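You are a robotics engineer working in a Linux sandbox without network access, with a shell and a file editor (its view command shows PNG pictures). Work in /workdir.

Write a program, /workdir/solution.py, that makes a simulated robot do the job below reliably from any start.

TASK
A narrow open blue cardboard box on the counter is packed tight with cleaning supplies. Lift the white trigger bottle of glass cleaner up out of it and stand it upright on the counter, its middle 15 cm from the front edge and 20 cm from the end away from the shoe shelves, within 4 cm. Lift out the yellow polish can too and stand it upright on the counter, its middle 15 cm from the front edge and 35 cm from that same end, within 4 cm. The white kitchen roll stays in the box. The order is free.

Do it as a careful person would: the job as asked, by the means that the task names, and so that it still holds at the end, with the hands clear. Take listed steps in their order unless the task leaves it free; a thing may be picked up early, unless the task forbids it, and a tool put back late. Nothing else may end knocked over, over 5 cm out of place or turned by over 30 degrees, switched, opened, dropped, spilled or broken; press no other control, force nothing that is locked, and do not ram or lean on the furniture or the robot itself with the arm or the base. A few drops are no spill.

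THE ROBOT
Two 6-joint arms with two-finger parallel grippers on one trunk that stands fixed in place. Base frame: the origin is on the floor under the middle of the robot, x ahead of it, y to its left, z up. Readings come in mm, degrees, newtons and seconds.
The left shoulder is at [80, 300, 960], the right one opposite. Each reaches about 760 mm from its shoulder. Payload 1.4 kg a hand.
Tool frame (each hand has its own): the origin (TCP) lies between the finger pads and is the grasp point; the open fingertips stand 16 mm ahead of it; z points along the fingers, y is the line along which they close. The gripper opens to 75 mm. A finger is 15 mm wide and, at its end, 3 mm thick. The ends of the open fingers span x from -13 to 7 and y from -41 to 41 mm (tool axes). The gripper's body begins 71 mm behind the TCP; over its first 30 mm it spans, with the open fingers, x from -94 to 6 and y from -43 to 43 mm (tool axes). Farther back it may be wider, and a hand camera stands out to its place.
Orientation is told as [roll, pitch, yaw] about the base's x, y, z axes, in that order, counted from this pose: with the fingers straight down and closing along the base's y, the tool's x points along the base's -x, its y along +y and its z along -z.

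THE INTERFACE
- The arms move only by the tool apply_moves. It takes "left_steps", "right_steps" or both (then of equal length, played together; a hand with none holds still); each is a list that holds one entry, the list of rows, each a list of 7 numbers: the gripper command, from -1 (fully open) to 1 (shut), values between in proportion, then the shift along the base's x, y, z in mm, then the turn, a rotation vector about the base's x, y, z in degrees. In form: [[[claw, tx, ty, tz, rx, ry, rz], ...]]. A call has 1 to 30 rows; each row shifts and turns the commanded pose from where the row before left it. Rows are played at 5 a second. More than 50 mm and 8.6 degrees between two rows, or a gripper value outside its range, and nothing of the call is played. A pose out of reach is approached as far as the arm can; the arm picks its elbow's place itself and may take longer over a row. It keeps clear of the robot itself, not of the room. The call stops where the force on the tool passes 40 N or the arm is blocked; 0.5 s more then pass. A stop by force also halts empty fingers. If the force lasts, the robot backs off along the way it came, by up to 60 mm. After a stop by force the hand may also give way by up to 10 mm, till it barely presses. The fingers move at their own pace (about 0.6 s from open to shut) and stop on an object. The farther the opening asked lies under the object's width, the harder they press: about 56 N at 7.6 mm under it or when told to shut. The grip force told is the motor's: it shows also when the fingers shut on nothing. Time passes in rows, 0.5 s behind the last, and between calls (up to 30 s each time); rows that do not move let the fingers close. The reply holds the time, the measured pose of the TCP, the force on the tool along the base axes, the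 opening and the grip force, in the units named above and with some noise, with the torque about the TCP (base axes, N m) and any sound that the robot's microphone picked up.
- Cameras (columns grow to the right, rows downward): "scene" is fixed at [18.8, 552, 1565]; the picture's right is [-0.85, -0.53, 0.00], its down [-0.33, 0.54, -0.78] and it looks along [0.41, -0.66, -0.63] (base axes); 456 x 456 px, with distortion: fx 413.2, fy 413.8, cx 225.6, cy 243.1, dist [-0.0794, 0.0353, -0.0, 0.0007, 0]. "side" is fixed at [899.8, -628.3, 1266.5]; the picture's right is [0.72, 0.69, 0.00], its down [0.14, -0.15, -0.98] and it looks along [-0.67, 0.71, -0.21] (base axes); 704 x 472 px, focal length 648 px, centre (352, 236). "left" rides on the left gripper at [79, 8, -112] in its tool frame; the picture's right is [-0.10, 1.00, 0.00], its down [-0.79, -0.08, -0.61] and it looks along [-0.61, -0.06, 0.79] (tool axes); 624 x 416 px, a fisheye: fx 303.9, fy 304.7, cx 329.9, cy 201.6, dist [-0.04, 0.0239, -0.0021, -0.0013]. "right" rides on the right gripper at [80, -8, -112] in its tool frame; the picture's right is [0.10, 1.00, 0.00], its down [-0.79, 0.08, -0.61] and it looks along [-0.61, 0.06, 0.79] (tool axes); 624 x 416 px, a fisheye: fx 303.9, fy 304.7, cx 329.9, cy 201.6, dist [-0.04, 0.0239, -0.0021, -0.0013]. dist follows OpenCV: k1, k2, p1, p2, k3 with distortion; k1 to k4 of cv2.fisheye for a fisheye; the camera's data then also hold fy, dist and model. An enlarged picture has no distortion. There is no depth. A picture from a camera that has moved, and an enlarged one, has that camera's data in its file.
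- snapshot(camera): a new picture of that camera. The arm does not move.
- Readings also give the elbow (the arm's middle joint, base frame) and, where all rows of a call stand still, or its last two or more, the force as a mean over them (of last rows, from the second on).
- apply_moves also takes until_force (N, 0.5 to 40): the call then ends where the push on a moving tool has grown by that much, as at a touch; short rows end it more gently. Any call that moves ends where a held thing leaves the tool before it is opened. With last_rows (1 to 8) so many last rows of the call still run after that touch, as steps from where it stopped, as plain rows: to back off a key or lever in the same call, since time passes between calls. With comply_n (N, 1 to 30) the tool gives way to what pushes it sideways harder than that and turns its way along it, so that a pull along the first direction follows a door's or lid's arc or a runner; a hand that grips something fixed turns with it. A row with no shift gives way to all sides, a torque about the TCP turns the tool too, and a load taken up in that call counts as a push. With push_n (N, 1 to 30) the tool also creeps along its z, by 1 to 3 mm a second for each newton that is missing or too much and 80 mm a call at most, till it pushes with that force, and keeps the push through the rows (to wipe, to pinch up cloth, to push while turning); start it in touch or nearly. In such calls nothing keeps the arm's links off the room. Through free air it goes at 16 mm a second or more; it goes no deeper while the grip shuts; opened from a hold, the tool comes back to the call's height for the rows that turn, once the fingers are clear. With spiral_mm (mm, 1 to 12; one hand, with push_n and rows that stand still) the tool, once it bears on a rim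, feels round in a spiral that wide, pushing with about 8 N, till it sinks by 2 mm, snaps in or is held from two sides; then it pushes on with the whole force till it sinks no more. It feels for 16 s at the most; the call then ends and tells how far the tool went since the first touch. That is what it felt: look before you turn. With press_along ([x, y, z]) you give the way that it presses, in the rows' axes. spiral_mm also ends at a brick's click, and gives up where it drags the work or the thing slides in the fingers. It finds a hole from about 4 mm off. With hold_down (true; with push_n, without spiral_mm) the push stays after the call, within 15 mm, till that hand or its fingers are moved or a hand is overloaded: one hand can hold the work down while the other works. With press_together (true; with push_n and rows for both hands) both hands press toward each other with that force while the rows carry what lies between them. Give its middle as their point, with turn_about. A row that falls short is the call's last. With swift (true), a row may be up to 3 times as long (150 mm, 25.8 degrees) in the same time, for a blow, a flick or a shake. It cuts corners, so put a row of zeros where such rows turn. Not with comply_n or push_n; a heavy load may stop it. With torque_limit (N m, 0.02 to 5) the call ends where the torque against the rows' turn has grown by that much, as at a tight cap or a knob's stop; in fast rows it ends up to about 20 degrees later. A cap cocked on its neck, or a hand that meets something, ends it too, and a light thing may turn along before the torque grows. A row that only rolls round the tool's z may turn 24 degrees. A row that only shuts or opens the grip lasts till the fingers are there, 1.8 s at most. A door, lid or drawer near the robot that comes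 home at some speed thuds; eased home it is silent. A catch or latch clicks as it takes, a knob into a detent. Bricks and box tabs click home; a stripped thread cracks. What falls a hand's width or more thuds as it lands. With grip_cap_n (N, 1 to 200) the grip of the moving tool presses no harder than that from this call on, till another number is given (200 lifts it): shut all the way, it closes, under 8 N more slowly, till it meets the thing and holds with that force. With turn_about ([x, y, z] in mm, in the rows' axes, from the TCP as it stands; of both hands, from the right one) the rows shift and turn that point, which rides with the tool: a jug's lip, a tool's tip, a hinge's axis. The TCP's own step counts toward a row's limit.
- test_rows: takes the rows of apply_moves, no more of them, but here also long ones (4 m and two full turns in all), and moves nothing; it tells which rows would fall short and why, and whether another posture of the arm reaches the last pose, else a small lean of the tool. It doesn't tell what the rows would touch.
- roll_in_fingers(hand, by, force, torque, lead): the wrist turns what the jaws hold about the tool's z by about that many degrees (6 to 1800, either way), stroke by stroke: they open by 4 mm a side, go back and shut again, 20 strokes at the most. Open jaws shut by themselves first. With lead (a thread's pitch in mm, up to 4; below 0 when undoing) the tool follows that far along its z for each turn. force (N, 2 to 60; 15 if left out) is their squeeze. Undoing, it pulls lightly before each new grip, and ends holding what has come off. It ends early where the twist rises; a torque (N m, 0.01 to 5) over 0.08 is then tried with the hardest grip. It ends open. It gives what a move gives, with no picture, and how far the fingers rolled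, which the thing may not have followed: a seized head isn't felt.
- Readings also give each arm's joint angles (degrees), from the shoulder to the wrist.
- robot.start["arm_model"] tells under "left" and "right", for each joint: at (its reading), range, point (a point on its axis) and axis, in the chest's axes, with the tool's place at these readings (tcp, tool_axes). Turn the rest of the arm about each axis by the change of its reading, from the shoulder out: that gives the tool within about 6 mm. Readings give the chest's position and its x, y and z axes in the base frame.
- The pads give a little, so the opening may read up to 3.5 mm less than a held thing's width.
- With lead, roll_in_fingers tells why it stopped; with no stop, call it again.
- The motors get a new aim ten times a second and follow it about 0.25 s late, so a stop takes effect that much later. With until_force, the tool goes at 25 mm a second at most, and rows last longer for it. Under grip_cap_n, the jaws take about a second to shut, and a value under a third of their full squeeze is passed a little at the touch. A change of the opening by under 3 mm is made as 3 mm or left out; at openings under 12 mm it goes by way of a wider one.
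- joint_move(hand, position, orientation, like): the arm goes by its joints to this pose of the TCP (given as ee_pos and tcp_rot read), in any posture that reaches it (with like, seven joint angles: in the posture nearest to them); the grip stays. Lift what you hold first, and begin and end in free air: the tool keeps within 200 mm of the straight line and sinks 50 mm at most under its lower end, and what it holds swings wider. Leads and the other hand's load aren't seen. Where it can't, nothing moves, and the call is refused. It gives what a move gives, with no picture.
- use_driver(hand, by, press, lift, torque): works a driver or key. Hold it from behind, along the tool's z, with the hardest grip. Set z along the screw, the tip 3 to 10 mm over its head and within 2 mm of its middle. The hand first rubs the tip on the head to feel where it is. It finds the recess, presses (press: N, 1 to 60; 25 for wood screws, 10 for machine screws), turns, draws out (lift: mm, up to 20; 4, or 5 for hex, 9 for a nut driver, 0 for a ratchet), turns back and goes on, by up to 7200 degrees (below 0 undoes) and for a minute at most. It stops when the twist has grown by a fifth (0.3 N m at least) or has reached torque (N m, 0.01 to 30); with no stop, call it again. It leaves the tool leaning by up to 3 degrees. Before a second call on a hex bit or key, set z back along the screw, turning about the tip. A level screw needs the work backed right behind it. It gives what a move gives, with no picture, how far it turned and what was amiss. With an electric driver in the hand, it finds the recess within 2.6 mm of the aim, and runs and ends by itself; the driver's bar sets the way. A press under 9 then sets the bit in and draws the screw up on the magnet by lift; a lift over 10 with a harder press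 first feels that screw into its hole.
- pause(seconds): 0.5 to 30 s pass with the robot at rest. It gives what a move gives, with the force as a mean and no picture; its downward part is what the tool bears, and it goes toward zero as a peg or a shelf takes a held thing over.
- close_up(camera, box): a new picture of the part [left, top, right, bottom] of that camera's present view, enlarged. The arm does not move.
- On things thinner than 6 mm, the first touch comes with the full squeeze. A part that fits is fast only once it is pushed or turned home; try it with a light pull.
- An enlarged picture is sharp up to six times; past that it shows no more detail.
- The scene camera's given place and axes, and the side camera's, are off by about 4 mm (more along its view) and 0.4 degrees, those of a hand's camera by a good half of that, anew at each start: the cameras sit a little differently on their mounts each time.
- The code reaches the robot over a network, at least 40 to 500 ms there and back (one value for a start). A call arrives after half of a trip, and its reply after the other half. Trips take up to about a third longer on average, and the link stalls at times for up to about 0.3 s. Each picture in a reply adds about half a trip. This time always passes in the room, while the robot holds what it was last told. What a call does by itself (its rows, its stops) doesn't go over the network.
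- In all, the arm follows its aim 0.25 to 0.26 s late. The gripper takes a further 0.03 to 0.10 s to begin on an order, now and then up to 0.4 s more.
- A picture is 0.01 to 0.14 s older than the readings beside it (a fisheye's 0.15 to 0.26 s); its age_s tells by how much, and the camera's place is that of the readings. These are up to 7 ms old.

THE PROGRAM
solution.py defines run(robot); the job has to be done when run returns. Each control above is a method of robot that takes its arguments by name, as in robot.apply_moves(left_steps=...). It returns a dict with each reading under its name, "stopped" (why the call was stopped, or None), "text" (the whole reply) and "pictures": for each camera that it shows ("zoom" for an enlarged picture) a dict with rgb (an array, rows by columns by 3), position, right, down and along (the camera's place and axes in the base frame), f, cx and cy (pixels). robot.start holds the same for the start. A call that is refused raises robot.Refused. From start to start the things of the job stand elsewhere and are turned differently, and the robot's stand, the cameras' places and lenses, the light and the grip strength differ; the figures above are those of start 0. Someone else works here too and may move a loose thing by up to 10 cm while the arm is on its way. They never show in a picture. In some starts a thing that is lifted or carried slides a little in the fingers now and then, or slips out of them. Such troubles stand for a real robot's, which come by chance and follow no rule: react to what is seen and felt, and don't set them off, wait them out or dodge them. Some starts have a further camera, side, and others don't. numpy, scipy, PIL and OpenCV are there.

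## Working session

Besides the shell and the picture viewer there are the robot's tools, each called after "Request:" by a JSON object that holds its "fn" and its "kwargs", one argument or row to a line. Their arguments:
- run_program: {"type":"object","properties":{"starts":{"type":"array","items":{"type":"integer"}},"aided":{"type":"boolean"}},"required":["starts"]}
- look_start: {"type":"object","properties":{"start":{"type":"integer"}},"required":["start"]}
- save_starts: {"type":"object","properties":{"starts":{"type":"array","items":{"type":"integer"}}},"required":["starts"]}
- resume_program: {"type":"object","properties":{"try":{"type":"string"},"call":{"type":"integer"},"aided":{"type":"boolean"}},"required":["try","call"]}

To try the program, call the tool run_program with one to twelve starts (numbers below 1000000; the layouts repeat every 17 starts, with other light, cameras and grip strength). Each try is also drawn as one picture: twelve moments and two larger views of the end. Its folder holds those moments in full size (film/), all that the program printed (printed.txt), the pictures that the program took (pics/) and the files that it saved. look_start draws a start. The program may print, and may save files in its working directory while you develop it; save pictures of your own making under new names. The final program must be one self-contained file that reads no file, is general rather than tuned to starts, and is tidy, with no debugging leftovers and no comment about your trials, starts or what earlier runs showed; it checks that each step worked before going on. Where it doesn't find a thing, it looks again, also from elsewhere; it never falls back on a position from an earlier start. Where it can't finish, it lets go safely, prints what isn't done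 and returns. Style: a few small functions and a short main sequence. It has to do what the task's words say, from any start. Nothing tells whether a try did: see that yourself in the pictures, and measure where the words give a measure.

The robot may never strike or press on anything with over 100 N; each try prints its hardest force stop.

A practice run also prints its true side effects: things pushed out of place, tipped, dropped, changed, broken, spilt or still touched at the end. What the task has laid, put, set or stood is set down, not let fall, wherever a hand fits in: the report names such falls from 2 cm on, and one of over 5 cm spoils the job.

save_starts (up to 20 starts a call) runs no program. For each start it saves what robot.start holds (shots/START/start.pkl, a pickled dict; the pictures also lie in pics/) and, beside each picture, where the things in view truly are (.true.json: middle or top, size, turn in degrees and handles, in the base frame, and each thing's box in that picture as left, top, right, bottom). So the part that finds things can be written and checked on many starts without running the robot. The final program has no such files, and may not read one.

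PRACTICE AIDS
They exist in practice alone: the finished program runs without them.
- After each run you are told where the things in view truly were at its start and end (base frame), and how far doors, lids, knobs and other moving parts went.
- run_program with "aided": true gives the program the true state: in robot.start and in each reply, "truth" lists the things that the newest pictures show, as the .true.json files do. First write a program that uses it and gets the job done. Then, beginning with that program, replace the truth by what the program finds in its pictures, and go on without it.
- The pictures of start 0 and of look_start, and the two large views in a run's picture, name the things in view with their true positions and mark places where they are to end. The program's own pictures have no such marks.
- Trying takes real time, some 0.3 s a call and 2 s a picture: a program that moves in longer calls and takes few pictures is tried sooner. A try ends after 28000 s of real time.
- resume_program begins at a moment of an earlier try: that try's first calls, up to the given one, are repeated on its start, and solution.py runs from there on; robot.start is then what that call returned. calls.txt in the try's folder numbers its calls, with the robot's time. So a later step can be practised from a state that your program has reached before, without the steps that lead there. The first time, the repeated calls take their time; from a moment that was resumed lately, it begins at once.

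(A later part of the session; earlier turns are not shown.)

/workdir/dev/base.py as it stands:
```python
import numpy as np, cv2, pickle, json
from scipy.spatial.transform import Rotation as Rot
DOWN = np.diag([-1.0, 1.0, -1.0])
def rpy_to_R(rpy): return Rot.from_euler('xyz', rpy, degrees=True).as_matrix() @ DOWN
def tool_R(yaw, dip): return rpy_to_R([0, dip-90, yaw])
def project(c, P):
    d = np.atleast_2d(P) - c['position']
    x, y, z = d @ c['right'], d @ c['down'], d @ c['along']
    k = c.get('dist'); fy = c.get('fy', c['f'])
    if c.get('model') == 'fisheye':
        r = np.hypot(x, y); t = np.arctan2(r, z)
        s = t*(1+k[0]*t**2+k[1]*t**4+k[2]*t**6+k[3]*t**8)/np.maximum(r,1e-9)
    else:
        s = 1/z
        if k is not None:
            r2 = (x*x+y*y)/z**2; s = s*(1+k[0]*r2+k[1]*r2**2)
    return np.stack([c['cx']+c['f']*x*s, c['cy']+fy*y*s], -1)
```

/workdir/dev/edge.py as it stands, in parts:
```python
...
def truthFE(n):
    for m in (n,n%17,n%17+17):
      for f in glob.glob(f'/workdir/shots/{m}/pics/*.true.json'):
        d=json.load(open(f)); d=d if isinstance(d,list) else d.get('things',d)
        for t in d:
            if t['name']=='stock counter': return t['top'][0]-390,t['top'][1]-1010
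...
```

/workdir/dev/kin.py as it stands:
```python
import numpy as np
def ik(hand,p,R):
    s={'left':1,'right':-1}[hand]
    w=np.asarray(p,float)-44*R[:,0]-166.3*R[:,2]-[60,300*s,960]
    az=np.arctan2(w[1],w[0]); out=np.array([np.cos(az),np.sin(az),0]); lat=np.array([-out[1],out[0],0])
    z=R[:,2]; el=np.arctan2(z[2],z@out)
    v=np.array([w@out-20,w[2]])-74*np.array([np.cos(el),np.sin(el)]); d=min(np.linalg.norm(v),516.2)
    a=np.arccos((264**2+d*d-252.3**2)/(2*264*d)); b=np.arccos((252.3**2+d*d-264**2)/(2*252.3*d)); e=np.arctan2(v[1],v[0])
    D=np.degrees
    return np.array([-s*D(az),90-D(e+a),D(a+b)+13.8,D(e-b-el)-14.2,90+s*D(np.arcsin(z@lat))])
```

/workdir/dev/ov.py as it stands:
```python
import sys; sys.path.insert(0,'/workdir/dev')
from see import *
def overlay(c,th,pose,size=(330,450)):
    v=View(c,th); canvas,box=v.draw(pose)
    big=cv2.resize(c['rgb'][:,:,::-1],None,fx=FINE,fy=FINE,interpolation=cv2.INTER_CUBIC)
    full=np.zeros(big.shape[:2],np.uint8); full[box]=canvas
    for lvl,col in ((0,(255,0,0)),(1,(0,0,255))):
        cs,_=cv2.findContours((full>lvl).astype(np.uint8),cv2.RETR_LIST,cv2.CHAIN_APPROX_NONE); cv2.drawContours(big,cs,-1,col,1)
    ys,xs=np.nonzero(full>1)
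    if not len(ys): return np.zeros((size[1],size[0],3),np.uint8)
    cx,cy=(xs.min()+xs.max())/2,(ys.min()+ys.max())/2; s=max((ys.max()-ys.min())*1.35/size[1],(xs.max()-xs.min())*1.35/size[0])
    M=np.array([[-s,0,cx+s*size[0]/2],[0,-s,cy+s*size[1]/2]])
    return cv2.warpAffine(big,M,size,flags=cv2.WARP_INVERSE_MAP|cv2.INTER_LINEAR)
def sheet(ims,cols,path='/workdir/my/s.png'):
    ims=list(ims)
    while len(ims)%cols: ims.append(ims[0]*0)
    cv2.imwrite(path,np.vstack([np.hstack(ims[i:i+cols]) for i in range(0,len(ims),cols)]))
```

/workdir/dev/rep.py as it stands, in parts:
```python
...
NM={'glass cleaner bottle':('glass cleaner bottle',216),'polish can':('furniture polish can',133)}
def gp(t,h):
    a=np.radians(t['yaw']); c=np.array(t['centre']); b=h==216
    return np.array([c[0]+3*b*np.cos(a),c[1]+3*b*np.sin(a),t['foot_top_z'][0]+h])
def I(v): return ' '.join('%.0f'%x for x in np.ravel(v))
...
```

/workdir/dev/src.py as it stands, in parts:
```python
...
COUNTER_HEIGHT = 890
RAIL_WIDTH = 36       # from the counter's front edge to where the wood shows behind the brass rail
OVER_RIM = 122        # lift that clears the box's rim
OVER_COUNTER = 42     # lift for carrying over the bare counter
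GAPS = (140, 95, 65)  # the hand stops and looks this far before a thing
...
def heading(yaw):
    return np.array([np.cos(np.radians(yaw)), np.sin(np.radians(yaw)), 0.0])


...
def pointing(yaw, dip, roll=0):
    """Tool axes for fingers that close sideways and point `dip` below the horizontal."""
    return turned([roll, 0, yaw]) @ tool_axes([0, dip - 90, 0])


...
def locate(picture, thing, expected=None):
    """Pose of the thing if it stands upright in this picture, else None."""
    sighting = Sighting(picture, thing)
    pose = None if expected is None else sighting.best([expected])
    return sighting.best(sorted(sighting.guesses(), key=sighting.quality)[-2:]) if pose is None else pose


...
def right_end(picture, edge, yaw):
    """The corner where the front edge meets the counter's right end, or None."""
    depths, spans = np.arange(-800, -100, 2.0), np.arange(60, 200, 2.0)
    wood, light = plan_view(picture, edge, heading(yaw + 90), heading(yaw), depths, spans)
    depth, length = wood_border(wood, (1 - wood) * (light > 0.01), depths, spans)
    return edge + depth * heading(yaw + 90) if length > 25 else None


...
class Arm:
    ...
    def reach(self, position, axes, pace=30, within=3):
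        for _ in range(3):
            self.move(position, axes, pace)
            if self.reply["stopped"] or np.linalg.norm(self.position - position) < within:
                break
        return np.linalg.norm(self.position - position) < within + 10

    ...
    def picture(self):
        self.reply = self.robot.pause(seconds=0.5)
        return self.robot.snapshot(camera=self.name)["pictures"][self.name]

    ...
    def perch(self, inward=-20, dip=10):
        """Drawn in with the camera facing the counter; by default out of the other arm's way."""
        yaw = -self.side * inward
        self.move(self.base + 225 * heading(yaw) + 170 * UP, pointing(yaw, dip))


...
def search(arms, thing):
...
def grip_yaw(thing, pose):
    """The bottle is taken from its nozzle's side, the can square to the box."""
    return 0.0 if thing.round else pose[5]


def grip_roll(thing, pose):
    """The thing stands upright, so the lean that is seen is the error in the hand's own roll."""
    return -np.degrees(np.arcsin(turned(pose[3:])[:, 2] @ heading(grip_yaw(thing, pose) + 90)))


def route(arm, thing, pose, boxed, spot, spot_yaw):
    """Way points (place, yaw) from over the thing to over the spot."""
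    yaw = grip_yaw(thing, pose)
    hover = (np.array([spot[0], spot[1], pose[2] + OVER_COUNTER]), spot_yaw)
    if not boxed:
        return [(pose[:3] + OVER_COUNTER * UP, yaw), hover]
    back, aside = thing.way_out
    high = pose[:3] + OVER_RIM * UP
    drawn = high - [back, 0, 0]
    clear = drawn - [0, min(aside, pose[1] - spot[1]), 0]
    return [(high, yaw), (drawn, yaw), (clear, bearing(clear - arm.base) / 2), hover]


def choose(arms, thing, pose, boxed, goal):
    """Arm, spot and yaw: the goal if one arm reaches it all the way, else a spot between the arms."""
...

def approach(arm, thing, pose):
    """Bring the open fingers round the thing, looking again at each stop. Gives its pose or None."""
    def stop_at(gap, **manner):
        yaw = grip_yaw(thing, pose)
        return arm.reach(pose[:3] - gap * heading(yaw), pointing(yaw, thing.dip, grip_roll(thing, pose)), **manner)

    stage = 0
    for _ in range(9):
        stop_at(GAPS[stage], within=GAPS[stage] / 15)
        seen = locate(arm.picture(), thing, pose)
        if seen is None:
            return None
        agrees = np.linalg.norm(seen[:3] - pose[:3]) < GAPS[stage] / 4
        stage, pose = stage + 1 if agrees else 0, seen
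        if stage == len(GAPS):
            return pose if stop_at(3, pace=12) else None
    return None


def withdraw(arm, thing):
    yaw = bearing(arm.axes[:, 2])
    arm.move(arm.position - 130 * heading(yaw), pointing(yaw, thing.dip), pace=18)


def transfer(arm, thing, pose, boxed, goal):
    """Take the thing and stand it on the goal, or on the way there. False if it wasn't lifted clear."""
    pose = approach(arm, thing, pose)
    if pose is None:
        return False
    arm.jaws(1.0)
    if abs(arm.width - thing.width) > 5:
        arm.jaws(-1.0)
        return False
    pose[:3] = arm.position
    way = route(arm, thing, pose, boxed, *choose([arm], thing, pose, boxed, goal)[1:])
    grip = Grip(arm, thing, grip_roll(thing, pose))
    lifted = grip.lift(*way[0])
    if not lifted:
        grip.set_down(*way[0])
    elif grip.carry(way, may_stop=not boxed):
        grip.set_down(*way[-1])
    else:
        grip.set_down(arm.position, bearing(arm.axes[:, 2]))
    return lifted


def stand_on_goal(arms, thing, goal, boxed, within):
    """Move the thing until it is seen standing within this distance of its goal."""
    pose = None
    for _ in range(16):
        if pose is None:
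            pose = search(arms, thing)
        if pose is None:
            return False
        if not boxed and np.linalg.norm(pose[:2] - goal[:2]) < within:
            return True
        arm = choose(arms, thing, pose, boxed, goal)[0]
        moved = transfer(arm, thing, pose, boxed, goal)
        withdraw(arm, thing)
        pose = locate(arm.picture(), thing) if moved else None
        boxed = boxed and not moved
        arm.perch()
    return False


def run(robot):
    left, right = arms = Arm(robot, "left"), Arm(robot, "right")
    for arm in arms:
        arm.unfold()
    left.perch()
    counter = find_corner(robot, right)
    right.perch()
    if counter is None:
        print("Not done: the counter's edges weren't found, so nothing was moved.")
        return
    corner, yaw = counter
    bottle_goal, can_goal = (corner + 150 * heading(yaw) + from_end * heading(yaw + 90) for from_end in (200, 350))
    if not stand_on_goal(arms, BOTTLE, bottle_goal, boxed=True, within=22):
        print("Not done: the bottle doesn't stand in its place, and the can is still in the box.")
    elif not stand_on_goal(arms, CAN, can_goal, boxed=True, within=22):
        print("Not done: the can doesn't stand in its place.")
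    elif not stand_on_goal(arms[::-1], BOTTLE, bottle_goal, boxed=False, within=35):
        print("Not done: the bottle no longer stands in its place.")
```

```bash
cd /workdir && cat dev/rep.py && ls runs && cat dev/edge.py | head -40
```

```text
import sys,pickle,numpy as np
sys.path.insert(0,'/workdir/dev')
from base import rpy_to_R
from edge import truthFE
np.set_printoptions(suppress=True,linewidth=200)
NM={'glass cleaner bottle':('glass cleaner bottle',216),'polish can':('furniture polish can',133)}
def gp(t,h):
    a=np.radians(t['yaw']); c=np.array(t['centre']); b=h==216
    return np.array([c[0]+3*b*np.cos(a),c[1]+3*b*np.sin(a),t['foot_top_z'][0]+h])
def I(v): return ' '.join('%.0f'%x for x in np.ravel(v))
def report(run,mode='fn',t0=0,t1=1e9):
    L=pickle.load(open(f'runs/{run}/log.pkl','rb')); F,E=truthFE(int(run.split('start')[1])%17); TR={}; t=0; hand=''; sl=[]
    print('==',run,F,E)
    for i,(tag,h,r,kw) in enumerate(L):
        if r.get('truth'): TR.update({x['name']:x for x in r['truth']})
        if 't' in r and not tag.startswith('snap'): t=r['t']
        if tag.startswith('snap'): hand=h; stag=tag[5:]
        if not t0<=t<=t1: continue
        if tag.startswith('fn'):
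            o=r['out']
            if tag=='fn locate':
                n,hh=NM[r['args'][0]]
                print(f' {i} t{t:.0f} {hand[0]} {stag[:8]} {n[:3]}',None if o is None else I(o[:3])+' a '+I(o[3:])+(' err '+I(o[:3]-gp(TR[n],hh)) if n in TR else ''))
            elif tag=='fn front_edge': print(' front',o and (I(o[0][0]-F),float(o[1])))
            elif tag=='fn right_end': print(' end',None if o is None else I(o[:2]-[F,E]))
            elif tag=='fn slide': sl.append(int(o))
            elif tag=='fn transfer': print('  transfer',o,'slides',*sl); sl=[]
            else: print(' ',tag[3:],*( [o[0],I(o[1]),o[2]] if tag=='fn choose' else [o]))
        elif tag.startswith('snap'):
            if mode=='all' or '__init__' in tag:
                rd=r['reading']; s=''
                for n,hh in NM.values():
                    if n in TR and rd:
                        d=gp(TR[n],hh)-rd[h+'_ee_pos']
                        if np.linalg.norm(d)<90: s+=f' {n[:3]} inhand {I(d)} foot {TR[n]["foot_top_z"][0]:.0f} tilt {TR[n]["tilt"]} w{rd[h+"_grip_width"]}'
                if s: print(f' {i} t{t:.0f} snap',tag[5:10],s)
        elif tag!='start' and (mode=='all' or r['stopped']):
            R=rpy_to_R(r[h+'_tcp_rot']); z=R[:,2]
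            c='lag['+I(np.array(kw['position'])-r[h+'_ee_pos']) if 'position' in kw else 'd['+I(np.array(kw[h+'_steps'][0])[:,1:4].sum(0))
            print(f"{i} {t:.1f} {h[0]} {tag[:8]} {c}]",I(r[h+'_ee_pos']),f"y{np.degrees(np.arctan2(z[1],z[0])):.0f} d{-np.degrees(np.arcsin(z[2])):.0f} r{np.degrees(np.arcsin(R[2,1])):.0f} w{r[h+'_grip_width']}",(r['stopped'] or '')[:70])
if __name__=='__main__': report(sys.argv[1],*sys.argv[2:3],*map(float,sys.argv[3:5]))
002_start12
004_start3
005_start3
006_start12
007_start12
008_start12
009_start1
009_start29
009_start5
009_start9
010_start29
011_start1
012_start5
013_start5
014_start1
014_start12
014_start9
015_start9
016_start1
017_start1
018_start9
019_start12
020_start1
020_start12
020_start9
021_start0
021_start2
021_start3
021_start4
021_start5
021_start6
021_start7
022_start10
022_start11
022_start3
022_start4
022_start5
022_start8
import sys,json,glob,pickle; sys.path.insert(0,'/workdir/dev')
from see import *
from ov import sheet
def truthFE(n):
    for m in (n,n%17,n%17+17):
      for f in glob.glob(f'/workdir/shots/{m}/pics/*.true.json'):
        d=json.load(open(f)); d=d if isinstance(d,list) else d.get('things',d)
        for t in d:
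            if t['name']=='stock counter': return t['top'][0]-390,t['top'][1]-1010
def plan(cam,img,xs,ys):
    g=np.stack([*np.meshgrid(xs,ys,indexing='ij'),np.full((len(xs),len(ys)),COUNTER_Z)],-1)
    return cv2.remap(img,project(cam,g).astype(np.float32),None,cv2.INTER_LINEAR)
if __name__=='__main__':
    ims=[]
    for n in list(range(34))+[1000,1001]:
        c=pickle.load(open(f'shots/{n}/start.pkl','rb'))['pictures']['scene']; F,E=truthFE(n)
        im=plan(c,c['rgb'],F+np.arange(200,-100,-2.5),np.arange(700,-600,-3.4))[:,:,::-1].copy()
        im[80,::6]=(0,0,255); im[::4,int((700-E)/3.4)]=(0,0,255); cv2.putText(im,str(n),(3,115),0,0.5,(0,255,0))
        ims.append(im)
    sheet(ims,4)
```

```bash
cd /workdir && cat > dev/bias.py <<'E'
import sys,glob,pickle,numpy as np
sys.path.insert(0,'/workdir/dev')
from rep import *
rows=[]
for d in sorted(glob.glob('runs/02[0-9]_start*')+glob.glob('runs/03[0-9]_start*')):
    try: L=pickle.load(open(d+'/log.pkl','rb'))
    except Exception: continue
    n=int(d.split('start')[1]); F,E=truthFE(n%17); TR={}; c=None; ends=[]
    for i,(tag,h,r,kw) in enumerate(L):
        for x in r.get('truth') or []: TR[x['name']]=x
        if tag.startswith('snap'): hand=h; st=tag[5:].strip()
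        if tag=='fn right_end' and r['out'] is not None: ends.append(r['out'][:2]-[F,E])
        if tag=='fn locate' and r['out'] is not None and st=='':
            nm,hh=NM[r['args'][0]]
            if nm in TR:
                g=gp(TR[nm],hh); e=r['out'][:3]-g
                rows.append((d[5:],nm[:3],hand[0],I(g[:2]-[F,E]),I(e),I(r['out'][3:5])))
    print(d[5:],[I(e) for e in ends])
for r in sorted(rows,key=lambda r:(r[1],r[2])): print(r)
E
python dev/bias.py
```

```text
020_start1 ['2 3', '2 5']
020_start12 ['-4 -6', '-4 4']
020_start9 ['-6 16', '-6 16']
021_start0 ['-2 -8', '-2 2']
021_start2 ['0 -2', '0 6']
021_start3 ['-8 -5', '-8 3']
021_start4 ['4 -8', '4 -2']
021_start5 ['4 21', '4 9']
021_start6 ['2 28', '2 22']
021_start7 ['8 21', '8 11']
022_start10 ['0 14', '0 0']
022_start11 ['2 10', '2 10']
022_start3 ['-8 -5', '-8 3']
022_start4 ['4 -8', '4 -2']
022_start5 ['4 21', '4 9']
022_start8 ['-4 16', '-4 18']
('020_start12', 'fur', 'l', '106 446', '-10 -0 -10', '-1 5')
('020_start9', 'fur', 'l', '61 492', '-19 -19 18', '-1 -1')
('020_start9', 'fur', 'l', '162 371', '-32 -17 17', '-1 4')
('021_start2', 'fur', 'l', '154 354', '-11 -3 -6', '-3 5')
('021_start5', 'fur', 'l', '150 356', '-73 2 -52', '3 8')
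('021_start6', 'fur', 'l', '131 346', '12 6 -26', '8 7')
('021_start7', 'fur', 'l', '150 353', '-12 4 -14', '-2 9')
('022_start10', 'fur', 'l', '96 415', '9 -3 -2', '-2 -0')
('022_start11', 'fur', 'l', '115 398', '-1 -3 4', '1 -1')
('022_start3', 'fur', 'l', '138 427', '0 -4 8', '-3 -1')
('022_start4', 'fur', 'l', '133 351', '-1 -9 8', '-1 -0')
('022_start4', 'fur', 'l', '155 347', '1 -10 8', '-1 -1')
('022_start5', 'fur', 'l', '142 357', '12 -3 -5', '-1 0')
('022_start8', 'fur', 'l', '143 368', '6 5 8', '2 -1')
('020_start1', 'fur', 'r', '154 357', '-8 4 7', '3 1')
('020_start12', 'fur', 'r', '161 350', '-17 -0 4', '3 4')
('021_start0', 'fur', 'r', '117 446', '-0 2 9', '4 -0')
('021_start0', 'fur', 'r', '155 350', '-3 -3 8', '2 0')
('022_start10', 'fur', 'r', '120 381', '-5 9 19', '-3 -5')
('022_start10', 'fur', 'r', '162 349', '-7 11 21', '-3 -4')
('022_start11', 'fur', 'r', '150 363', '9 -0 3', '2 -1')
('022_start3', 'fur', 'r', '149 354', '1 -1 10', '4 -2')
('020_start1', 'gla', 'l', '131 431', '14 -3 2', '1 -1')
('020_start12', 'gla', 'l', '100 445', '9 -3 -4', '-1 2')
('020_start9', 'gla', 'l', '151 343', '-16 -8 23', '-1 -2')
('021_start0', 'gla', 'l', '99 330', '2 -6 9', '0 -1')
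('021_start2', 'gla', 'l', '138 394', '8 -3 -0', '-2 -1')
('021_start3', 'gla', 'l', '133 661', '107 4 -18', '-3 1')
('021_start3', 'gla', 'l', '131 659', '32 16 11', '-4 -1')
('021_start3', 'gla', 'l', '135 661', '16 1 14', '-1 -10')
('021_start3', 'gla', 'l', '116 444', '2 -3 9', '-3 -1')
('021_start4', 'gla', 'l', '124 702', '-0 -2 18', '3 -3')
('021_start4', 'gla', 'l', '121 700', '3 -2 17', '3 -2')
('021_start4', 'gla', 'l', '112 699', '2 1 17', '5 -2')
('021_start4', 'gla', 'l', '139 388', '3 -4 12', '1 -1')
('021_start5', 'gla', 'l', '134 388', '17 -6 0', '0 1')
('021_start6', 'gla', 'l', '111 404', '26 3 -23', '9 2')
('021_start7', 'gla', 'l', '133 384', '15 0 -4', '-0 0')
('022_start10', 'gla', 'l', '73 424', '12 -3 1', '-2 -1')
('022_start11', 'gla', 'l', '107 427', '2 -1 3', '1 -1')
('022_start3', 'gla', 'l', '126 440', '2 -3 9', '-3 -1')
('022_start4', 'gla', 'l', '146 397', '3 -4 12', '-0 0')
('022_start5', 'gla', 'l', '130 389', '17 -6 0', '-0 2')
('022_start8', 'gla', 'l', '101 347', '6 11 5', '2 -0')
('020_start1', 'gla', 'r', '160 206', '-1 3 12', '1 -2')
('020_start12', 'gla', 'r', '159 198', '-0 -2 8', '1 -2')
('020_start12', 'gla', 'r', '161 196', '-2 -3 7', '2 -1')
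('020_start9', 'gla', 'r', '142 215', '4 8 13', '3 -2')
('021_start0', 'gla', 'r', '142 204', '6 -4 12', '2 -3')
('021_start2', 'gla', 'r', '146 194', '5 -1 7', '5 -1')
('021_start3', 'gla', 'r', '130 189', '2 -3 11', '3 -2')
('021_start4', 'gla', 'r', '137 366', '-11 7 9', '9 -2')
('021_start4', 'gla', 'r', '139 361', '-11 5 11', '9 -3')
('021_start4', 'gla', 'r', '161 188', '-7 3 26', '5 -5')
('021_start5', 'gla', 'r', '151 219', '10 1 -5', '-3 -1')
('021_start6', 'gla', 'r', '137 213', '19 3 -21', '-0 2')
('021_start7', 'gla', 'r', '148 223', '12 3 -5', '-4 2')
('022_start10', 'gla', 'r', '138 205', '-5 6 22', '-5 -4')
('022_start11', 'gla', 'r', '141 212', '11 1 2', '1 0')
('022_start3', 'gla', 'r', '140 207', '2 -1 13', '2 -2')
('022_start4', 'gla', 'r', '156 211', '-7 3 29', '4 -4')
('022_start4', 'gla', 'r', '144 199', '-6 3 26', '5 -4')
('022_start5', 'gla', 'r', '142 213', '11 2 -4', '-3 0')
('022_start8', 'gla', 'r', '125 218', '21 3 -25', '-1 2')
```

```bash
cd /workdir && sed -e "s/st==''/st.startswith('search')/" dev/bias.py | sed -e "s/runs\/02\[0-9\]/runs\/02[2-9]/" > /tmp/b2.py && python /tmp/b2.py | tail -n +7; cat dev/plans.py; python - <<'E'
import sys; sys.path.insert(0,'/workdir/dev')
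from edge import truthFE
print([tuple(round(v) for v in truthFE(n)) for n in range(17)])
E
```

```text
('022_start10', 'fur', 'l', '101 548', '-7 -5 -12', '-2 7')
('022_start11', 'fur', 'l', '109 531', '-6 -2 -4', '1 6')
('022_start11', 'fur', 'l', '94 531', '-8 -1 -4', '1 6')
('022_start11', 'fur', 'l', '103 398', '-8 -2 -8', '1 7')
('022_start3', 'fur', 'l', '102 559', '-6 1 9', '-1 6')
('022_start3', 'fur', 'l', '130 429', '-3 -4 13', '-1 5')
('022_start4', 'fur', 'l', '141 621', '-7 -8 14', '2 7')
('022_start4', 'fur', 'l', '139 615', '-7 -7 14', '2 6')
('022_start4', 'fur', 'l', '132 609', '-6 -6 14', '2 7')
('022_start4', 'fur', 'l', '125 609', '-8 -7 14', '2 6')
('022_start4', 'fur', 'l', '124 353', '-10 -7 6', '3 6')
('022_start5', 'fur', 'l', '147 673', '7 -16 -14', '-1 -1')
('022_start8', 'fur', 'l', '113 486', '9 15 -7', '3 7')
('022_start10', 'gla', 'l', '130 632', '12 -11 -13', '1 3')
('022_start11', 'gla', 'l', '130 632', '5 -6 1', '3 0')
('022_start3', 'gla', 'l', '130 659', '6 -8 9', '1 2')
('022_start4', 'gla', 'l', '131 701', '20 -10 26', '3 -3')
('022_start5', 'gla', 'l', '131 770', '15 -11 -12', '-1 2')
('022_start8', 'gla', 'l', '95 585', '25 13 0', '3 2')
('022_start8', 'gla', 'l', '99 339', '48 -3 -10', '5 4')
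('022_start10', 'gla', 'r', '138 205', '11 13 40', '-4 -2')
('022_start11', 'gla', 'r', '141 212', '22 3 -9', '0 2')
('022_start3', 'gla', 'r', '140 207', '5 -3 1', '3 1')
('022_start4', 'gla', 'r', '156 211', '35 2 28', '7 -4')
('022_start5', 'gla', 'r', '142 213', '13 7 -6', '-3 1')
('022_start8', 'gla', 'r', '125 218', '15 8 -55', '-3 6')
import sys,json,glob,pickle,types; sys.path.insert(0,'/workdir/dev')
from src import *
from kin import ik
rb=types.SimpleNamespace(start=None); arms=(Arm(rb,'left'),Arm(rb,'right'))
for n in range(17):
    T={}
    for m in (n,n+17):
        for f in glob.glob(f'shots/{m}/pics/*.true.json'):
            d=json.load(open(f)); d=d if isinstance(d,list) else d.get('things',d)
            for t in d: T.setdefault(t['name'],t)
    top=T['stock counter']['top']; F,E=top[0]-390,top[1]-1010; out=[]
    for th,nm,dy in ((BOTTLE,'glass cleaner bottle',200),(CAN,'furniture polish can',350)):
        c=T[nm].get('centre',T[nm].get('middle')); pose=np.array([c[0]+3*(th is BOTTLE),c[1],894+th.grip_height,0,0,0.]); goal=np.array([F+150,E+dy,890.]); boxed=True
        for k in range(3):
            a,s,y=choose(arms,th,pose,boxed,goal); w=route(a,th,pose,boxed,s,y)
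            J=np.array([ik(a.name,p,pointing(yy,th.dip)) for p,yy in w]+[ik(a.name,pose[:3]-140*heading(grip_yaw(th,pose)),pointing(grip_yaw(th,pose),th.dip))])
            out.append('%s>%d,%d y%d s%.2f J5 %d'%(a.name[0],s[0],s[1],y,max(a.stretch(p,pointing(yy,th.dip)) for p,yy in w),abs(J[:,4]-90).max()))
            if s is goal: break
            pose=np.array([s[0],s[1],890+th.grip_height,0,0,y]); boxed=False
        out.append('||')
    print(n,*out)
[(370, -500), (370, -500), (370, -450), (370, -500), (320, -450), (370, -450), (370, -500), (370, -450), (470, -350), (370, -400), (470, -450), (470, -450), (470, -450), (320, -500), (370, -350), (320, -400), (370, -450)]
```

```bash
cd /workdir && cp dev/src.py dev/src_v3.py && python - <<'E'
s=open('dev/src.py').read()
def rep(a,b):
    global s
    assert s.count(a)==1,a
    s=s.replace(a,b)
rep('''RAIL_WIDTH = 36       # from the counter's front edge to where the wood shows behind the brass rail
''','''RAIL_WIDTH = 36       # from the counter's front edge to where the wood shows behind the brass rail
END_MARGIN = 6        # from the counter's end to where the wood shows
''')
rep('''edge + depth * heading(yaw + 90) if''','''edge + (depth - END_MARGIN) * heading(yaw + 90) if''')
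rep('''def route(arm''','''def as_read(spot, thing, pose):
    """Where the hand that saw this pose will read a spot: its error in height tells that in reach."""
    too_high = pose[2] - thing.grip_height - COUNTER_HEIGHT
    return spot[:2] + [8 - 0.6 * too_high, 0]


def route(arm''')
rep('''def approach(arm, thing, pose):
    """Bring the open fingers round the thing, looking again at each stop. Gives its pose or None."""
    def stop_at(gap, **manner):
        yaw = grip_yaw(thing, pose)
        return arm.reach(pose[:3] - gap * heading(yaw), pointing(yaw, thing.dip, grip_roll(thing, pose)), **manner)

    stage = 0
    for _ in range(9):
        stop_at(GAPS[stage], within=GAPS[stage] / 15)
        seen = locate(arm.picture(), thing, pose)
        if seen is None:
''','''def face(arm, thing, pose, gap, **manner):
    yaw = grip_yaw(thing, pose)
    return arm.reach(pose[:3] - gap * heading(yaw), pointing(yaw, thing.dip, grip_roll(thing, pose)), **manner)


def look(arm, thing, pose, gap):
    """Stop this far before the thing. Gives its pose as seen from there, or None."""
    face(arm, thing, pose, gap, within=gap / 15)
    return locate(arm.picture(), thing, pose)


def approach(arm, thing, pose):
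    """Bring the open fingers round the thing, looking again at each stop. Gives its pose or None."""
    stage = 0
    for _ in range(9):
        seen = look(arm, thing, pose, GAPS[stage])
        if seen is None:
''')
rep('''stop_at(3, pace=12)''','''face(arm, thing, pose, 3, pace=12)''')
rep('''    way = route(arm, thing, pose, boxed, *choose([arm], thing, pose, boxed, goal)[1:])
''','''    _, spot, spot_yaw = choose([arm], thing, pose, boxed, goal)
    way = route(arm, thing, pose, boxed, as_read(spot, thing, pose), spot_yaw)
''')
a=s.index('def stand_on_goal'); b=s.index('def run(')
s=s[:a]+'''def stand_on_goal(arms, thing, goal, boxed, within):
    """Move the thing until it is seen, from near by, standing within this distance of its goal."""
    def arrived(pose):
        return not boxed and np.linalg.norm(pose[:2] - as_read(goal, thing, pose)) < within

    pose = None
    for _ in range(16):
        if pose is None:
            pose = search(arms, thing)
        if pose is None:
            return False
        arm = choose(arms, thing, pose, boxed, goal)[0]
        pose = look(arm, thing, pose, GAPS[0])
        if pose is not None and not arrived(pose):
            moved = transfer(arm, thing, pose, boxed, goal)
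            withdraw(arm, thing)
            pose = locate(arm.picture(), thing) if moved else None
            boxed = boxed and not moved
        arm.perch()
        if pose is not None and arrived(pose):
            return True
    return False


'''+s[b:]
rep('within=35','within=30')
open('dev/src.py','w').write(s)
E
cat dev/src.py dev/wrap.py > solution.py; python -c "import solution"; python dev/plans.py
```

```text
0 l>475,-168 y-20 s0.94 J5 62 r>520,-300 y0 s0.69 J5 81 || r>520,-150 y0 s0.86 J5 58 ||
1 l>510,-63 y0 s0.89 J5 51 r>520,-300 y0 s0.75 J5 58 || l>510,-91 y0 s0.93 J5 57 r>520,-150 y0 s0.72 J5 49 ||
2 l>510,-60 y0 s0.89 J5 51 r>520,-250 y0 s0.75 J5 58 || l>520,-100 y-10 s0.92 J5 54 ||
3 l>510,-60 y0 s0.89 J5 51 r>520,-300 y0 s0.75 J5 58 || l>510,-71 y0 s0.91 J5 59 r>520,-150 y0 s0.74 J5 52 ||
4 l>460,-60 y0 s0.84 J5 56 r>470,-250 y0 s0.70 J5 68 || l>470,-100 y0 s0.91 J5 54 ||
5 l>510,-60 y0 s0.89 J5 51 r>520,-250 y0 s0.75 J5 58 || l>520,-100 y-10 s0.92 J5 38 ||
6 l>510,-60 y0 s0.89 J5 51 r>520,-300 y0 s0.75 J5 58 || l>510,-60 y0 s0.89 J5 47 r>520,-150 y0 s0.75 J5 53 ||
7 l>510,-60 y0 s0.89 J5 51 r>520,-250 y0 s0.75 J5 58 || l>520,-100 y-10 s0.92 J5 38 ||
8 l>575,0 y0 s0.89 J5 40 r>620,-150 y0 s0.88 J5 55 || l>620,0 y-10 s0.92 J5 33 ||
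9 l>510,-60 y0 s0.89 J5 56 r>520,-200 y0 s0.75 J5 58 || l>520,-50 y0 s0.89 J5 64 ||
10 l>575,-23 y0 s0.91 J5 42 r>620,-250 y0 s0.86 J5 52 || l>575,-32 y0 s0.93 J5 40 r>620,-100 y0 s0.86 J5 47 ||
11 l>575,-23 y0 s0.91 J5 42 r>620,-250 y0 s0.86 J5 52 || l>575,-49 y-10 s0.92 J5 41 r>620,-100 y0 s0.86 J5 45 ||
12 l>575,0 y0 s0.89 J5 40 r>620,-250 y0 s0.88 J5 55 || l>575,0 y0 s0.92 J5 37 r>620,-100 y0 s0.89 J5 50 ||
13 l>460,-60 y0 s0.84 J5 56 r>470,-300 y0 s0.70 J5 68 || l>470,-150 y-10 s0.94 J5 57 ||
14 l>510,-60 y0 s0.89 J5 51 r>520,-150 y0 s0.75 J5 58 || l>520,0 y0 s0.84 J5 42 ||
15 l>460,-60 y0 s0.84 J5 59 r>470,-200 y0 s0.70 J5 68 || l>470,-50 y0 s0.84 J5 60 ||
16 l>510,-60 y0 s0.89 J5 51 r>520,-250 y0 s0.75 J5 58 || l>520,-100 y-10 s0.92 J5 38 ||
```

Request:
{"fn": "run_program", "kwargs": {
  "starts": [13,14,15,16,8,6,9],
  "aided": true
}}

```text
start 13: the program ran to its end; ended at 307 s after 259 calls; force stops 0; side effects: none; picture: runs/023_start13/film.png
truly, at the start (base frame, mm): glass cleaner bottle middle [447.0, 252.0, 1029.0], turned 0.0 degrees; stock counter top [710.0, 510.0, 890.0], turned -90.0 degrees; furniture polish can middle [428.0, 160.0, 991.0], turned -59.0 degrees; kitchen roll middle [450.0, 351.0, 1009.0], turned -90.0 degrees; glass cleaner bottle trigger middle [411.0, 252.0, 1119.0], turned to -0.0 degrees (shut 0.0, open 20.0); top care unit drawer middle [551.0, -170.0, 761.0], slid to 0.0 (shut 0.0, open 465.0); dune sandal box middle [450.0, 267.0, 937.0], turned 0.0 degrees; lid middle [428.0, 160.0, 1084.0], turned -59.0 degrees; new hold card middle [675.0, -210.0, 890.0], turned -86.0 degrees; crepe suede brush middle [650.0, -105.0, 905.0], turned -6.0 degrees; second care unit drawer middle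 [551.0, -170.0, 610.0], slid to 0.0 (shut 0.0, open 465.0); dust cloth middle [655.0, -395.0, 893.0], its own corners [[589.0, -341.0, 891.0], [588.0, -346.0, 893.0], [591.0, -346.0, 894.0], [595.0, -341.0, 896.0]], 27% lying open; foam applicator middle [650.0, -15.0, 903.0]
truly, at the end (base frame, mm): glass cleaner bottle middle [487.0, -296.0, 1025.0], turned 0.0 degrees; stock counter top [710.0, 510.0, 890.0], turned -90.0 degrees; furniture polish can middle [480.0, -156.0, 987.0], turned -79.0 degrees; kitchen roll middle [451.0, 350.0, 1009.0], turned -88.0 degrees; glass cleaner bottle trigger middle [450.0, -296.0, 1115.0], turned to -0.0 degrees (shut 0.0, open 20.0); lid middle [480.0, -156.0, 1080.0], turned -79.0 degrees; dune sandal box middle [450.0, 267.0, 937.0], turned 0.0 degrees; dust cloth middle [655.0, -395.0, 893.0], its own corners [[589.0, -341.0, 891.0], [588.0, -346.0, 893.0], [591.0, -346.0, 894.0], [595.0, -341.0, 896.0]], 27% lying open
truly, parts that move: glass cleaner bottle trigger turns from 0 (shut) to 20 (open) degrees: -0 at the start, -0 to -0 on the way, -0 at the end; top care unit drawer slides from 0 (shut) to 465 (open) mm: 0 at the start, 0 to 0 on the way, 0 at the end; second care unit drawer slides from 0 (shut) to 465 (open) mm: 0 at the start, 0 to 0 on the way, 0 at the end; parcel scale tare button slides from 0 (shut) to 2 (open) mm: -0 at the start, -0 to -0 on the way, -0 at the end; gauge slider slides from 0 (shut) to 100 (open) mm: -0 at the start, -0 to -0 on the way, -0 at the end; printer power switch turns from -12 (shut) to 12 (open) degrees: 12 at the start, 12 to 12 on the way, 12 at the end; scanner trigger slides from 0 (shut) to 5 (open) mm: -0 at the start, -0 to -0 on the way, -0 at the end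; print key slides from 0 (shut) to 3 (open) mm: -0 at the start, -0 to -0 on the way, -0 at the end

start 14: the program ran to its end; ended at 360 s after 273 calls; force stops 0; side effects: none; picture: runs/023_start14/film.png
truly, at the start (base frame, mm): glass cleaner bottle middle [542.0, 235.0, 1029.0], turned 0.0 degrees; stock counter top [760.0, 660.0, 890.0], turned -90.0 degrees; furniture polish can middle [548.0, 144.0, 991.0], turned -114.0 degrees; kitchen roll middle [545.0, 334.0, 1009.0], turned -90.0 degrees; dune sandal box middle [545.0, 250.0, 937.0], turned 0.0 degrees; glass cleaner bottle trigger middle [506.0, 235.0, 1119.0], turned to -0.0 degrees (shut 0.0, open 20.0); lid middle [548.0, 144.0, 1084.0], turned -114.0 degrees; dust cloth middle [705.0, -245.0, 893.0], its own corners [[639.0, -191.0, 891.0], [638.0, -196.0, 893.0], [641.0, -196.0, 894.0], [645.0, -191.0, 896.0]], 27% lying open; shoe gauge middle [695.0, 380.0, 910.0], turned -90.0 degrees; gauge slider middle [715.0, 222.0, 915.0], slid to -0.0 (shut 0.0, open 100.0); foam applicator middle [700.0, 135.0, 903.0]; top care unit drawer middle [601.0, -20.0, 761.0], slid to 0.0 (shut 0.0, open 465.0)
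truly, at the end (base frame, mm): glass cleaner bottle middle [512.0, -142.0, 1025.0], turned 0.0 degrees; furniture polish can middle [507.0, 11.0, 987.0], turned -115.0 degrees; kitchen roll middle [545.0, 334.0, 1009.0], turned -90.0 degrees; glass cleaner bottle trigger middle [476.0, -142.0, 1115.0], turned to -0.0 degrees (shut 0.0, open 20.0); dune sandal box middle [545.0, 250.0, 937.0], turned 0.0 degrees; lid middle [507.0, 11.0, 1080.0], turned -115.0 degrees
truly, parts that move: glass cleaner bottle trigger turns from 0 (shut) to 20 (open) degrees: -0 at the start, -0 to -0 on the way, -0 at the end; gauge slider slides from 0 (shut) to 100 (open) mm: -0 at the start, -0 to -0 on the way, -0 at the end; top care unit drawer slides from 0 (shut) to 465 (open) mm: 0 at the start, 0 to 0 on the way, 0 at the end; parcel scale tare button slides from 0 (shut) to 2 (open) mm: -0 at the start, -0 to -0 on the way, -0 at the end; scanner trigger slides from 0 (shut) to 5 (open) mm: -0 at the start, -0 to -0 on the way, -0 at the end; printer power switch turns from -12 (shut) to 12 (open) degrees: 12 at the start, 12 to 12 on the way, 12 at the end; second care unit drawer slides from 0 (shut) to 465 (open) mm: 0 at the start, 0 to 0 on the way, 0 at the end
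STOP 164.7 set_down<transfer stopped (right hand): the held thing left the tool; the commanded pose

start 15: the program ran to its end; ended at 251 s after 242 calls; force stops 0; side effects: none; picture: runs/023_start15/film.png
truly, at the start (base frame, mm): glass cleaner bottle middle [448.0, 156.0, 1029.0], turned 0.0 degrees; furniture polish can middle [463.0, 64.0, 991.0], turned 125.0 degrees; kitchen roll middle [450.0, 255.0, 1009.0], turned -90.0 degrees; top care unit drawer middle [551.0, -70.0, 761.0], slid to 0.0 (shut 0.0, open 465.0); dust cloth middle [655.0, -295.0, 893.0], its own corners [[589.0, -241.0, 891.0], [588.0, -246.0, 893.0], [591.0, -246.0, 894.0], [595.0, -241.0, 896.0]], 27% lying open; glass cleaner bottle trigger middle [411.0, 156.0, 1119.0], turned to -0.0 degrees (shut 0.0, open 20.0); dune sandal box middle [450.0, 171.0, 937.0], turned 0.0 degrees; new hold card middle [675.0, -110.0, 890.0], turned -86.0 degrees; lid middle [463.0, 64.0, 1084.0], turned 125.0 degrees; second care unit drawer middle [551.0, -70.0, 610.0], slid to 0.0 (shut 0.0, open 465.0); crepe suede brush middle [650.0, -5.0, 905.0], turned -6.0 degrees; shoe gauge middle [645.0, 330.0, 910.0], turned -90.0 degrees
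truly, at the end (base frame, mm): glass cleaner bottle middle [466.0, -197.0, 1025.0], turned 2.0 degrees; furniture polish can middle [480.0, -45.0, 987.0], turned 125.0 degrees; kitchen roll middle [450.0, 255.0, 1009.0], turned -90.0 degrees; glass cleaner bottle trigger middle [429.0, -198.0, 1115.0], turned to -0.0 degrees (shut 0.0, open 20.0); dune sandal box middle [450.0, 171.0, 937.0], turned 0.0 degrees; lid middle [480.0, -45.0, 1080.0], turned 125.0 degrees; shoe gauge middle [645.0, 330.0, 910.0], turned -90.0 degrees; dust cloth middle [655.0, -295.0, 893.0], its own corners [[589.0, -241.0, 891.0], [588.0, -246.0, 893.0], [591.0, -246.0, 894.0], [595.0, -241.0, 896.0]], 27% lying open
truly, parts that move: top care unit drawer slides from 0 (shut) to 465 (open) mm: 0 at the start, 0 to 0 on the way, 0 at the end; glass cleaner bottle trigger turns from 0 (shut) to 20 (open) degrees: -0 at the start, -0 to -0 on the way, -0 at the end; second care unit drawer slides from 0 (shut) to 465 (open) mm: 0 at the start, 0 to 0 on the way, 0 at the end; parcel scale tare button slides from 0 (shut) to 2 (open) mm: -0 at the start, -0 to -0 on the way, -0 at the end; gauge slider slides from 0 (shut) to 100 (open) mm: -0 at the start, -0 to -0 on the way, -0 at the end; scanner trigger slides from 0 (shut) to 5 (open) mm: -0 at the start, -0 to -0 on the way, -0 at the end

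start 16: the program ran to its end; ended at 278 s after 255 calls; force stops 0; side effects: none; picture: runs/023_start16/film.png
truly, at the start (base frame, mm): glass cleaner bottle middle [498.0, 255.0, 1029.0], turned 0.0 degrees; stock counter top [760.0, 560.0, 890.0], turned -90.0 degrees; furniture polish can middle [513.0, 164.0, 991.0], turned 32.0 degrees; kitchen roll middle [500.0, 354.0, 1009.0], turned -90.0 degrees; dune sandal box middle [500.0, 270.0, 937.0], turned 0.0 degrees; glass cleaner bottle trigger middle [461.0, 255.0, 1119.0], turned to -0.0 degrees (shut 0.0, open 20.0); lid middle [513.0, 164.0, 1084.0], turned 32.0 degrees; top care unit drawer middle [601.0, -120.0, 761.0], slid to 0.0 (shut 0.0, open 465.0); dust cloth middle [705.0, -345.0, 893.0], its own corners [[639.0, -291.0, 891.0], [638.0, -296.0, 893.0], [641.0, -296.0, 894.0], [645.0, -291.0, 896.0]], 27% lying open; shoe gauge middle [695.0, 280.0, 910.0], turned -90.0 degrees; gauge slider middle [715.0, 122.0, 915.0], slid to -0.0 (shut 0.0, open 100.0); right stock cupboard door middle [409.0, 378.0, 479.0], turned to 0.0 degrees (shut 0.0, open 108.0); new hold card middle [725.0, -160.0, 890.0], turned -86.0 degrees; second care unit drawer middle [601.0, -120.0, 610.0], slid to 0.0 (shut 0.0, open 465.0)
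truly, at the end (base frame, mm): glass cleaner bottle middle [512.0, -249.0, 1025.0], turned -1.0 degrees; stock counter top [760.0, 560.0, 890.0], turned -90.0 degrees; furniture polish can middle [506.0, -93.0, 987.0], turned 20.0 degrees; kitchen roll middle [500.0, 354.0, 1009.0], turned -90.0 degrees; glass cleaner bottle trigger middle [475.0, -249.0, 1115.0], turned to -0.0 degrees (shut 0.0, open 20.0); dune sandal box middle [500.0, 270.0, 937.0], turned 0.0 degrees; lid middle [506.0, -93.0, 1080.0], turned 20.0 degrees
truly, parts that move: glass cleaner bottle trigger turns from 0 (shut) to 20 (open) degrees: -0 at the start, -0 to -0 on the way, -0 at the end; top care unit drawer slides from 0 (shut) to 465 (open) mm: 0 at the start, 0 to 0 on the way, 0 at the end; gauge slider slides from 0 (shut) to 100 (open) mm: -0 at the start, -0 to -0 on the way, -0 at the end; right stock cupboard door turns from 0 (shut) to 108 (open) degrees: 0 at the start, 0 to 0 on the way, 0 at the end; second care unit drawer slides from 0 (shut) to 465 (open) mm: 0 at the start, 0 to 0 on the way, 0 at the end; parcel scale tare button slides from 0 (shut) to 2 (open) mm: -0 at the start, -0 to -0 on the way, -0 at the end; scanner trigger slides from 0 (shut) to 5 (open) mm: -0 at the start, -0 to -0 on the way, -0 at the end; printer power switch turns from -12 (shut) to 12 (open) degrees: 12 at the start, 12 to 12 on the way, 12 at the end

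start 8: the program ran to its end; ended at 353 s after 327 calls; force stops 0; side effects: none; picture: runs/023_start8/film.png
truly, at the start (base frame, mm): glass cleaner bottle middle [562.0, 235.0, 1029.0], turned 0.0 degrees; stock counter top [860.0, 660.0, 890.0], turned -90.0 degrees; furniture polish can middle [583.0, 136.0, 991.0], turned 159.0 degrees; kitchen roll middle [564.0, 334.0, 1009.0], turned -90.0 degrees; dune sandal box middle [564.0, 250.0, 937.0], turned 0.0 degrees; glass cleaner bottle trigger middle [525.0, 235.0, 1119.0], turned to -0.0 degrees (shut 0.0, open 20.0); lid middle [583.0, 136.0, 1084.0], turned 159.0 degrees; dust cloth middle [805.0, -245.0, 893.0], its own corners [[739.0, -191.0, 891.0], [738.0, -196.0, 893.0], [741.0, -196.0, 894.0], [745.0, -191.0, 896.0]], 27% lying open; top care unit drawer middle [701.0, -20.0, 761.0], slid to 0.0 (shut 0.0, open 465.0)
truly, at the end (base frame, mm): glass cleaner bottle middle [614.0, -142.0, 1025.0], turned -2.0 degrees; furniture polish can middle [609.0, 8.0, 987.0], turned 157.0 degrees; kitchen roll middle [566.0, 334.0, 1009.0], turned -86.0 degrees; dune sandal box middle [564.0, 250.0, 937.0], turned 0.0 degrees; glass cleaner bottle trigger middle [577.0, -140.0, 1115.0], turned to -0.0 degrees (shut 0.0, open 20.0)
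truly, parts that move: glass cleaner bottle trigger turns from 0 (shut) to 20 (open) degrees: -0 at the start, -0 to -0 on the way, -0 at the end; top care unit drawer slides from 0 (shut) to 465 (open) mm: 0 at the start, 0 to 0 on the way, 0 at the end; parcel scale tare button slides from 0 (shut) to 2 (open) mm: -0 at the start, -0 to -0 on the way, -0 at the end; gauge slider slides from 0 (shut) to 100 (open) mm: -0 at the start, -0 to -0 on the way, -0 at the end; scanner trigger slides from 0 (shut) to 5 (open) mm: -0 at the start, -0 to -0 on the way, -0 at the end
STOP 141.5 set_down<transfer stopped (right hand): the held thing left the tool; the commanded pose
STOP 185.9 lift<transfer stopped (right hand): the held thing left the tool; the commanded pose

start 6: the program ran to its end; ended at 248 s after 268 calls; force stops 0; side effects: none; picture: runs/023_start6/film.png
truly, at the start (base frame, mm): glass cleaner bottle middle [498.0, 264.0, 1029.0], turned 0.0 degrees; stock counter top [760.0, 510.0, 890.0], turned -90.0 degrees; furniture polish can middle [526.0, 171.0, 991.0], turned 157.0 degrees; kitchen roll middle [500.0, 363.0, 1009.0], turned -90.0 degrees; dune sandal box middle [500.0, 279.0, 937.0], turned 0.0 degrees; glass cleaner bottle trigger middle [461.0, 264.0, 1119.0], turned to -0.0 degrees (shut 0.0, open 20.0); lid middle [526.0, 171.0, 1084.0], turned 157.0 degrees; top care unit drawer middle [601.0, -170.0, 761.0], slid to 0.0 (shut 0.0, open 465.0); shoe gauge middle [695.0, 230.0, 910.0], turned -90.0 degrees; dust cloth middle [705.0, -395.0, 893.0], its own corners [[639.0, -341.0, 891.0], [638.0, -346.0, 893.0], [641.0, -346.0, 894.0], [645.0, -341.0, 896.0]], 27% lying open; right stock cupboard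 door middle [409.0, 328.0, 479.0], turned to 0.0 degrees (shut 0.0, open 108.0); second care unit drawer middle [601.0, -170.0, 610.0], slid to 0.0 (shut 0.0, open 465.0); new hold card middle [725.0, -210.0, 890.0], turned -86.0 degrees; crepe suede brush middle [700.0, -105.0, 905.0], turned -6.0 degrees
truly, at the end (base frame, mm): glass cleaner bottle middle [515.0, -293.0, 1025.0], turned -1.0 degrees; stock counter top [760.0, 510.0, 890.0], turned -90.0 degrees; furniture polish can middle [520.0, -144.0, 987.0], turned 148.0 degrees; kitchen roll middle [502.0, 362.0, 1009.0], turned -88.0 degrees; glass cleaner bottle trigger middle [478.0, -292.0, 1115.0], turned to -0.0 degrees (shut 0.0, open 20.0); lid middle [520.0, -144.0, 1080.0], turned 148.0 degrees; dune sandal box middle [500.0, 279.0, 937.0], turned 0.0 degrees
truly, parts that move: glass cleaner bottle trigger turns from 0 (shut) to 20 (open) degrees: -0 at the start, -0 to -0 on the way, -0 at the end; top care unit drawer slides from 0 (shut) to 465 (open) mm: 0 at the start, 0 to 0 on the way, 0 at the end; right stock cupboard door turns from 0 (shut) to 108 (open) degrees: 0 at the start, 0 to 0 on the way, 0 at the end; second care unit drawer slides from 0 (shut) to 465 (open) mm: 0 at the start, 0 to 0 on the way, 0 at the end; parcel scale tare button slides from 0 (shut) to 2 (open) mm: -0 at the start, -0 to -0 on the way, -0 at the end; gauge slider slides from 0 (shut) to 100 (open) mm: -0 at the start, -0 to -0 on the way, -0 at the end; print key slides from 0 (shut) to 3 (open) mm: -0 at the start, -0 to -0 on the way, -0 at the end; printer power switch turns from -12 (shut) to 12 (open) degrees: 12 at the start, 12 to 12 on the way, 12 at the end

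start 9: the program ran to its end; ended at 293 s after 281 calls; force stops 0; side effects: none; picture: runs/023_start9/film.png
truly, at the start (base frame, mm): glass cleaner bottle middle [438.0, 185.0, 1029.0], turned 0.0 degrees; stock counter top [760.0, 610.0, 890.0], turned -90.0 degrees; furniture polish can middle [428.0, 98.0, 991.0], turned 112.0 degrees; kitchen roll middle [440.0, 284.0, 1009.0], turned -90.0 degrees; glass cleaner bottle trigger middle [401.0, 185.0, 1119.0], turned to -0.0 degrees (shut 0.0, open 20.0); dune sandal box middle [440.0, 200.0, 937.0], turned 0.0 degrees; dust cloth middle [705.0, -295.0, 893.0], its own corners [[639.0, -241.0, 891.0], [638.0, -246.0, 893.0], [641.0, -246.0, 894.0], [645.0, -241.0, 896.0]], 27% lying open; top care unit drawer middle [601.0, -70.0, 761.0], slid to 0.0 (shut 0.0, open 465.0); lid middle [428.0, 98.0, 1084.0], turned 112.0 degrees
truly, at the end (base frame, mm): glass cleaner bottle middle [498.0, -187.0, 1025.0], turned -1.0 degrees; stock counter top [760.0, 610.0, 890.0], turned -90.0 degrees; furniture polish can middle [523.0, -37.0, 987.0], turned 114.0 degrees; kitchen roll middle [443.0, 283.0, 1009.0], turned -87.0 degrees; glass cleaner bottle trigger middle [461.0, -186.0, 1115.0], turned to -0.0 degrees (shut 0.0, open 20.0); dune sandal box middle [440.0, 200.0, 937.0], turned 0.0 degrees; lid middle [523.0, -37.0, 1080.0], turned 114.0 degrees
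truly, parts that move: glass cleaner bottle trigger turns from 0 (shut) to 20 (open) degrees: -0 at the start, -0 to -0 on the way, -0 at the end; top care unit drawer slides from 0 (shut) to 465 (open) mm: 0 at the start, 0 to 0 on the way, 0 at the end; parcel scale tare button slides from 0 (shut) to 2 (open) mm: -0 at the start, -0 to -0 on the way, -0 at the end; gauge slider slides from 0 (shut) to 100 (open) mm: -0 at the start, -0 to -0 on the way, -0 at the end
STOP 47.4 lift<transfer stopped (left hand): the held thing left the tool; the commanded pose
```

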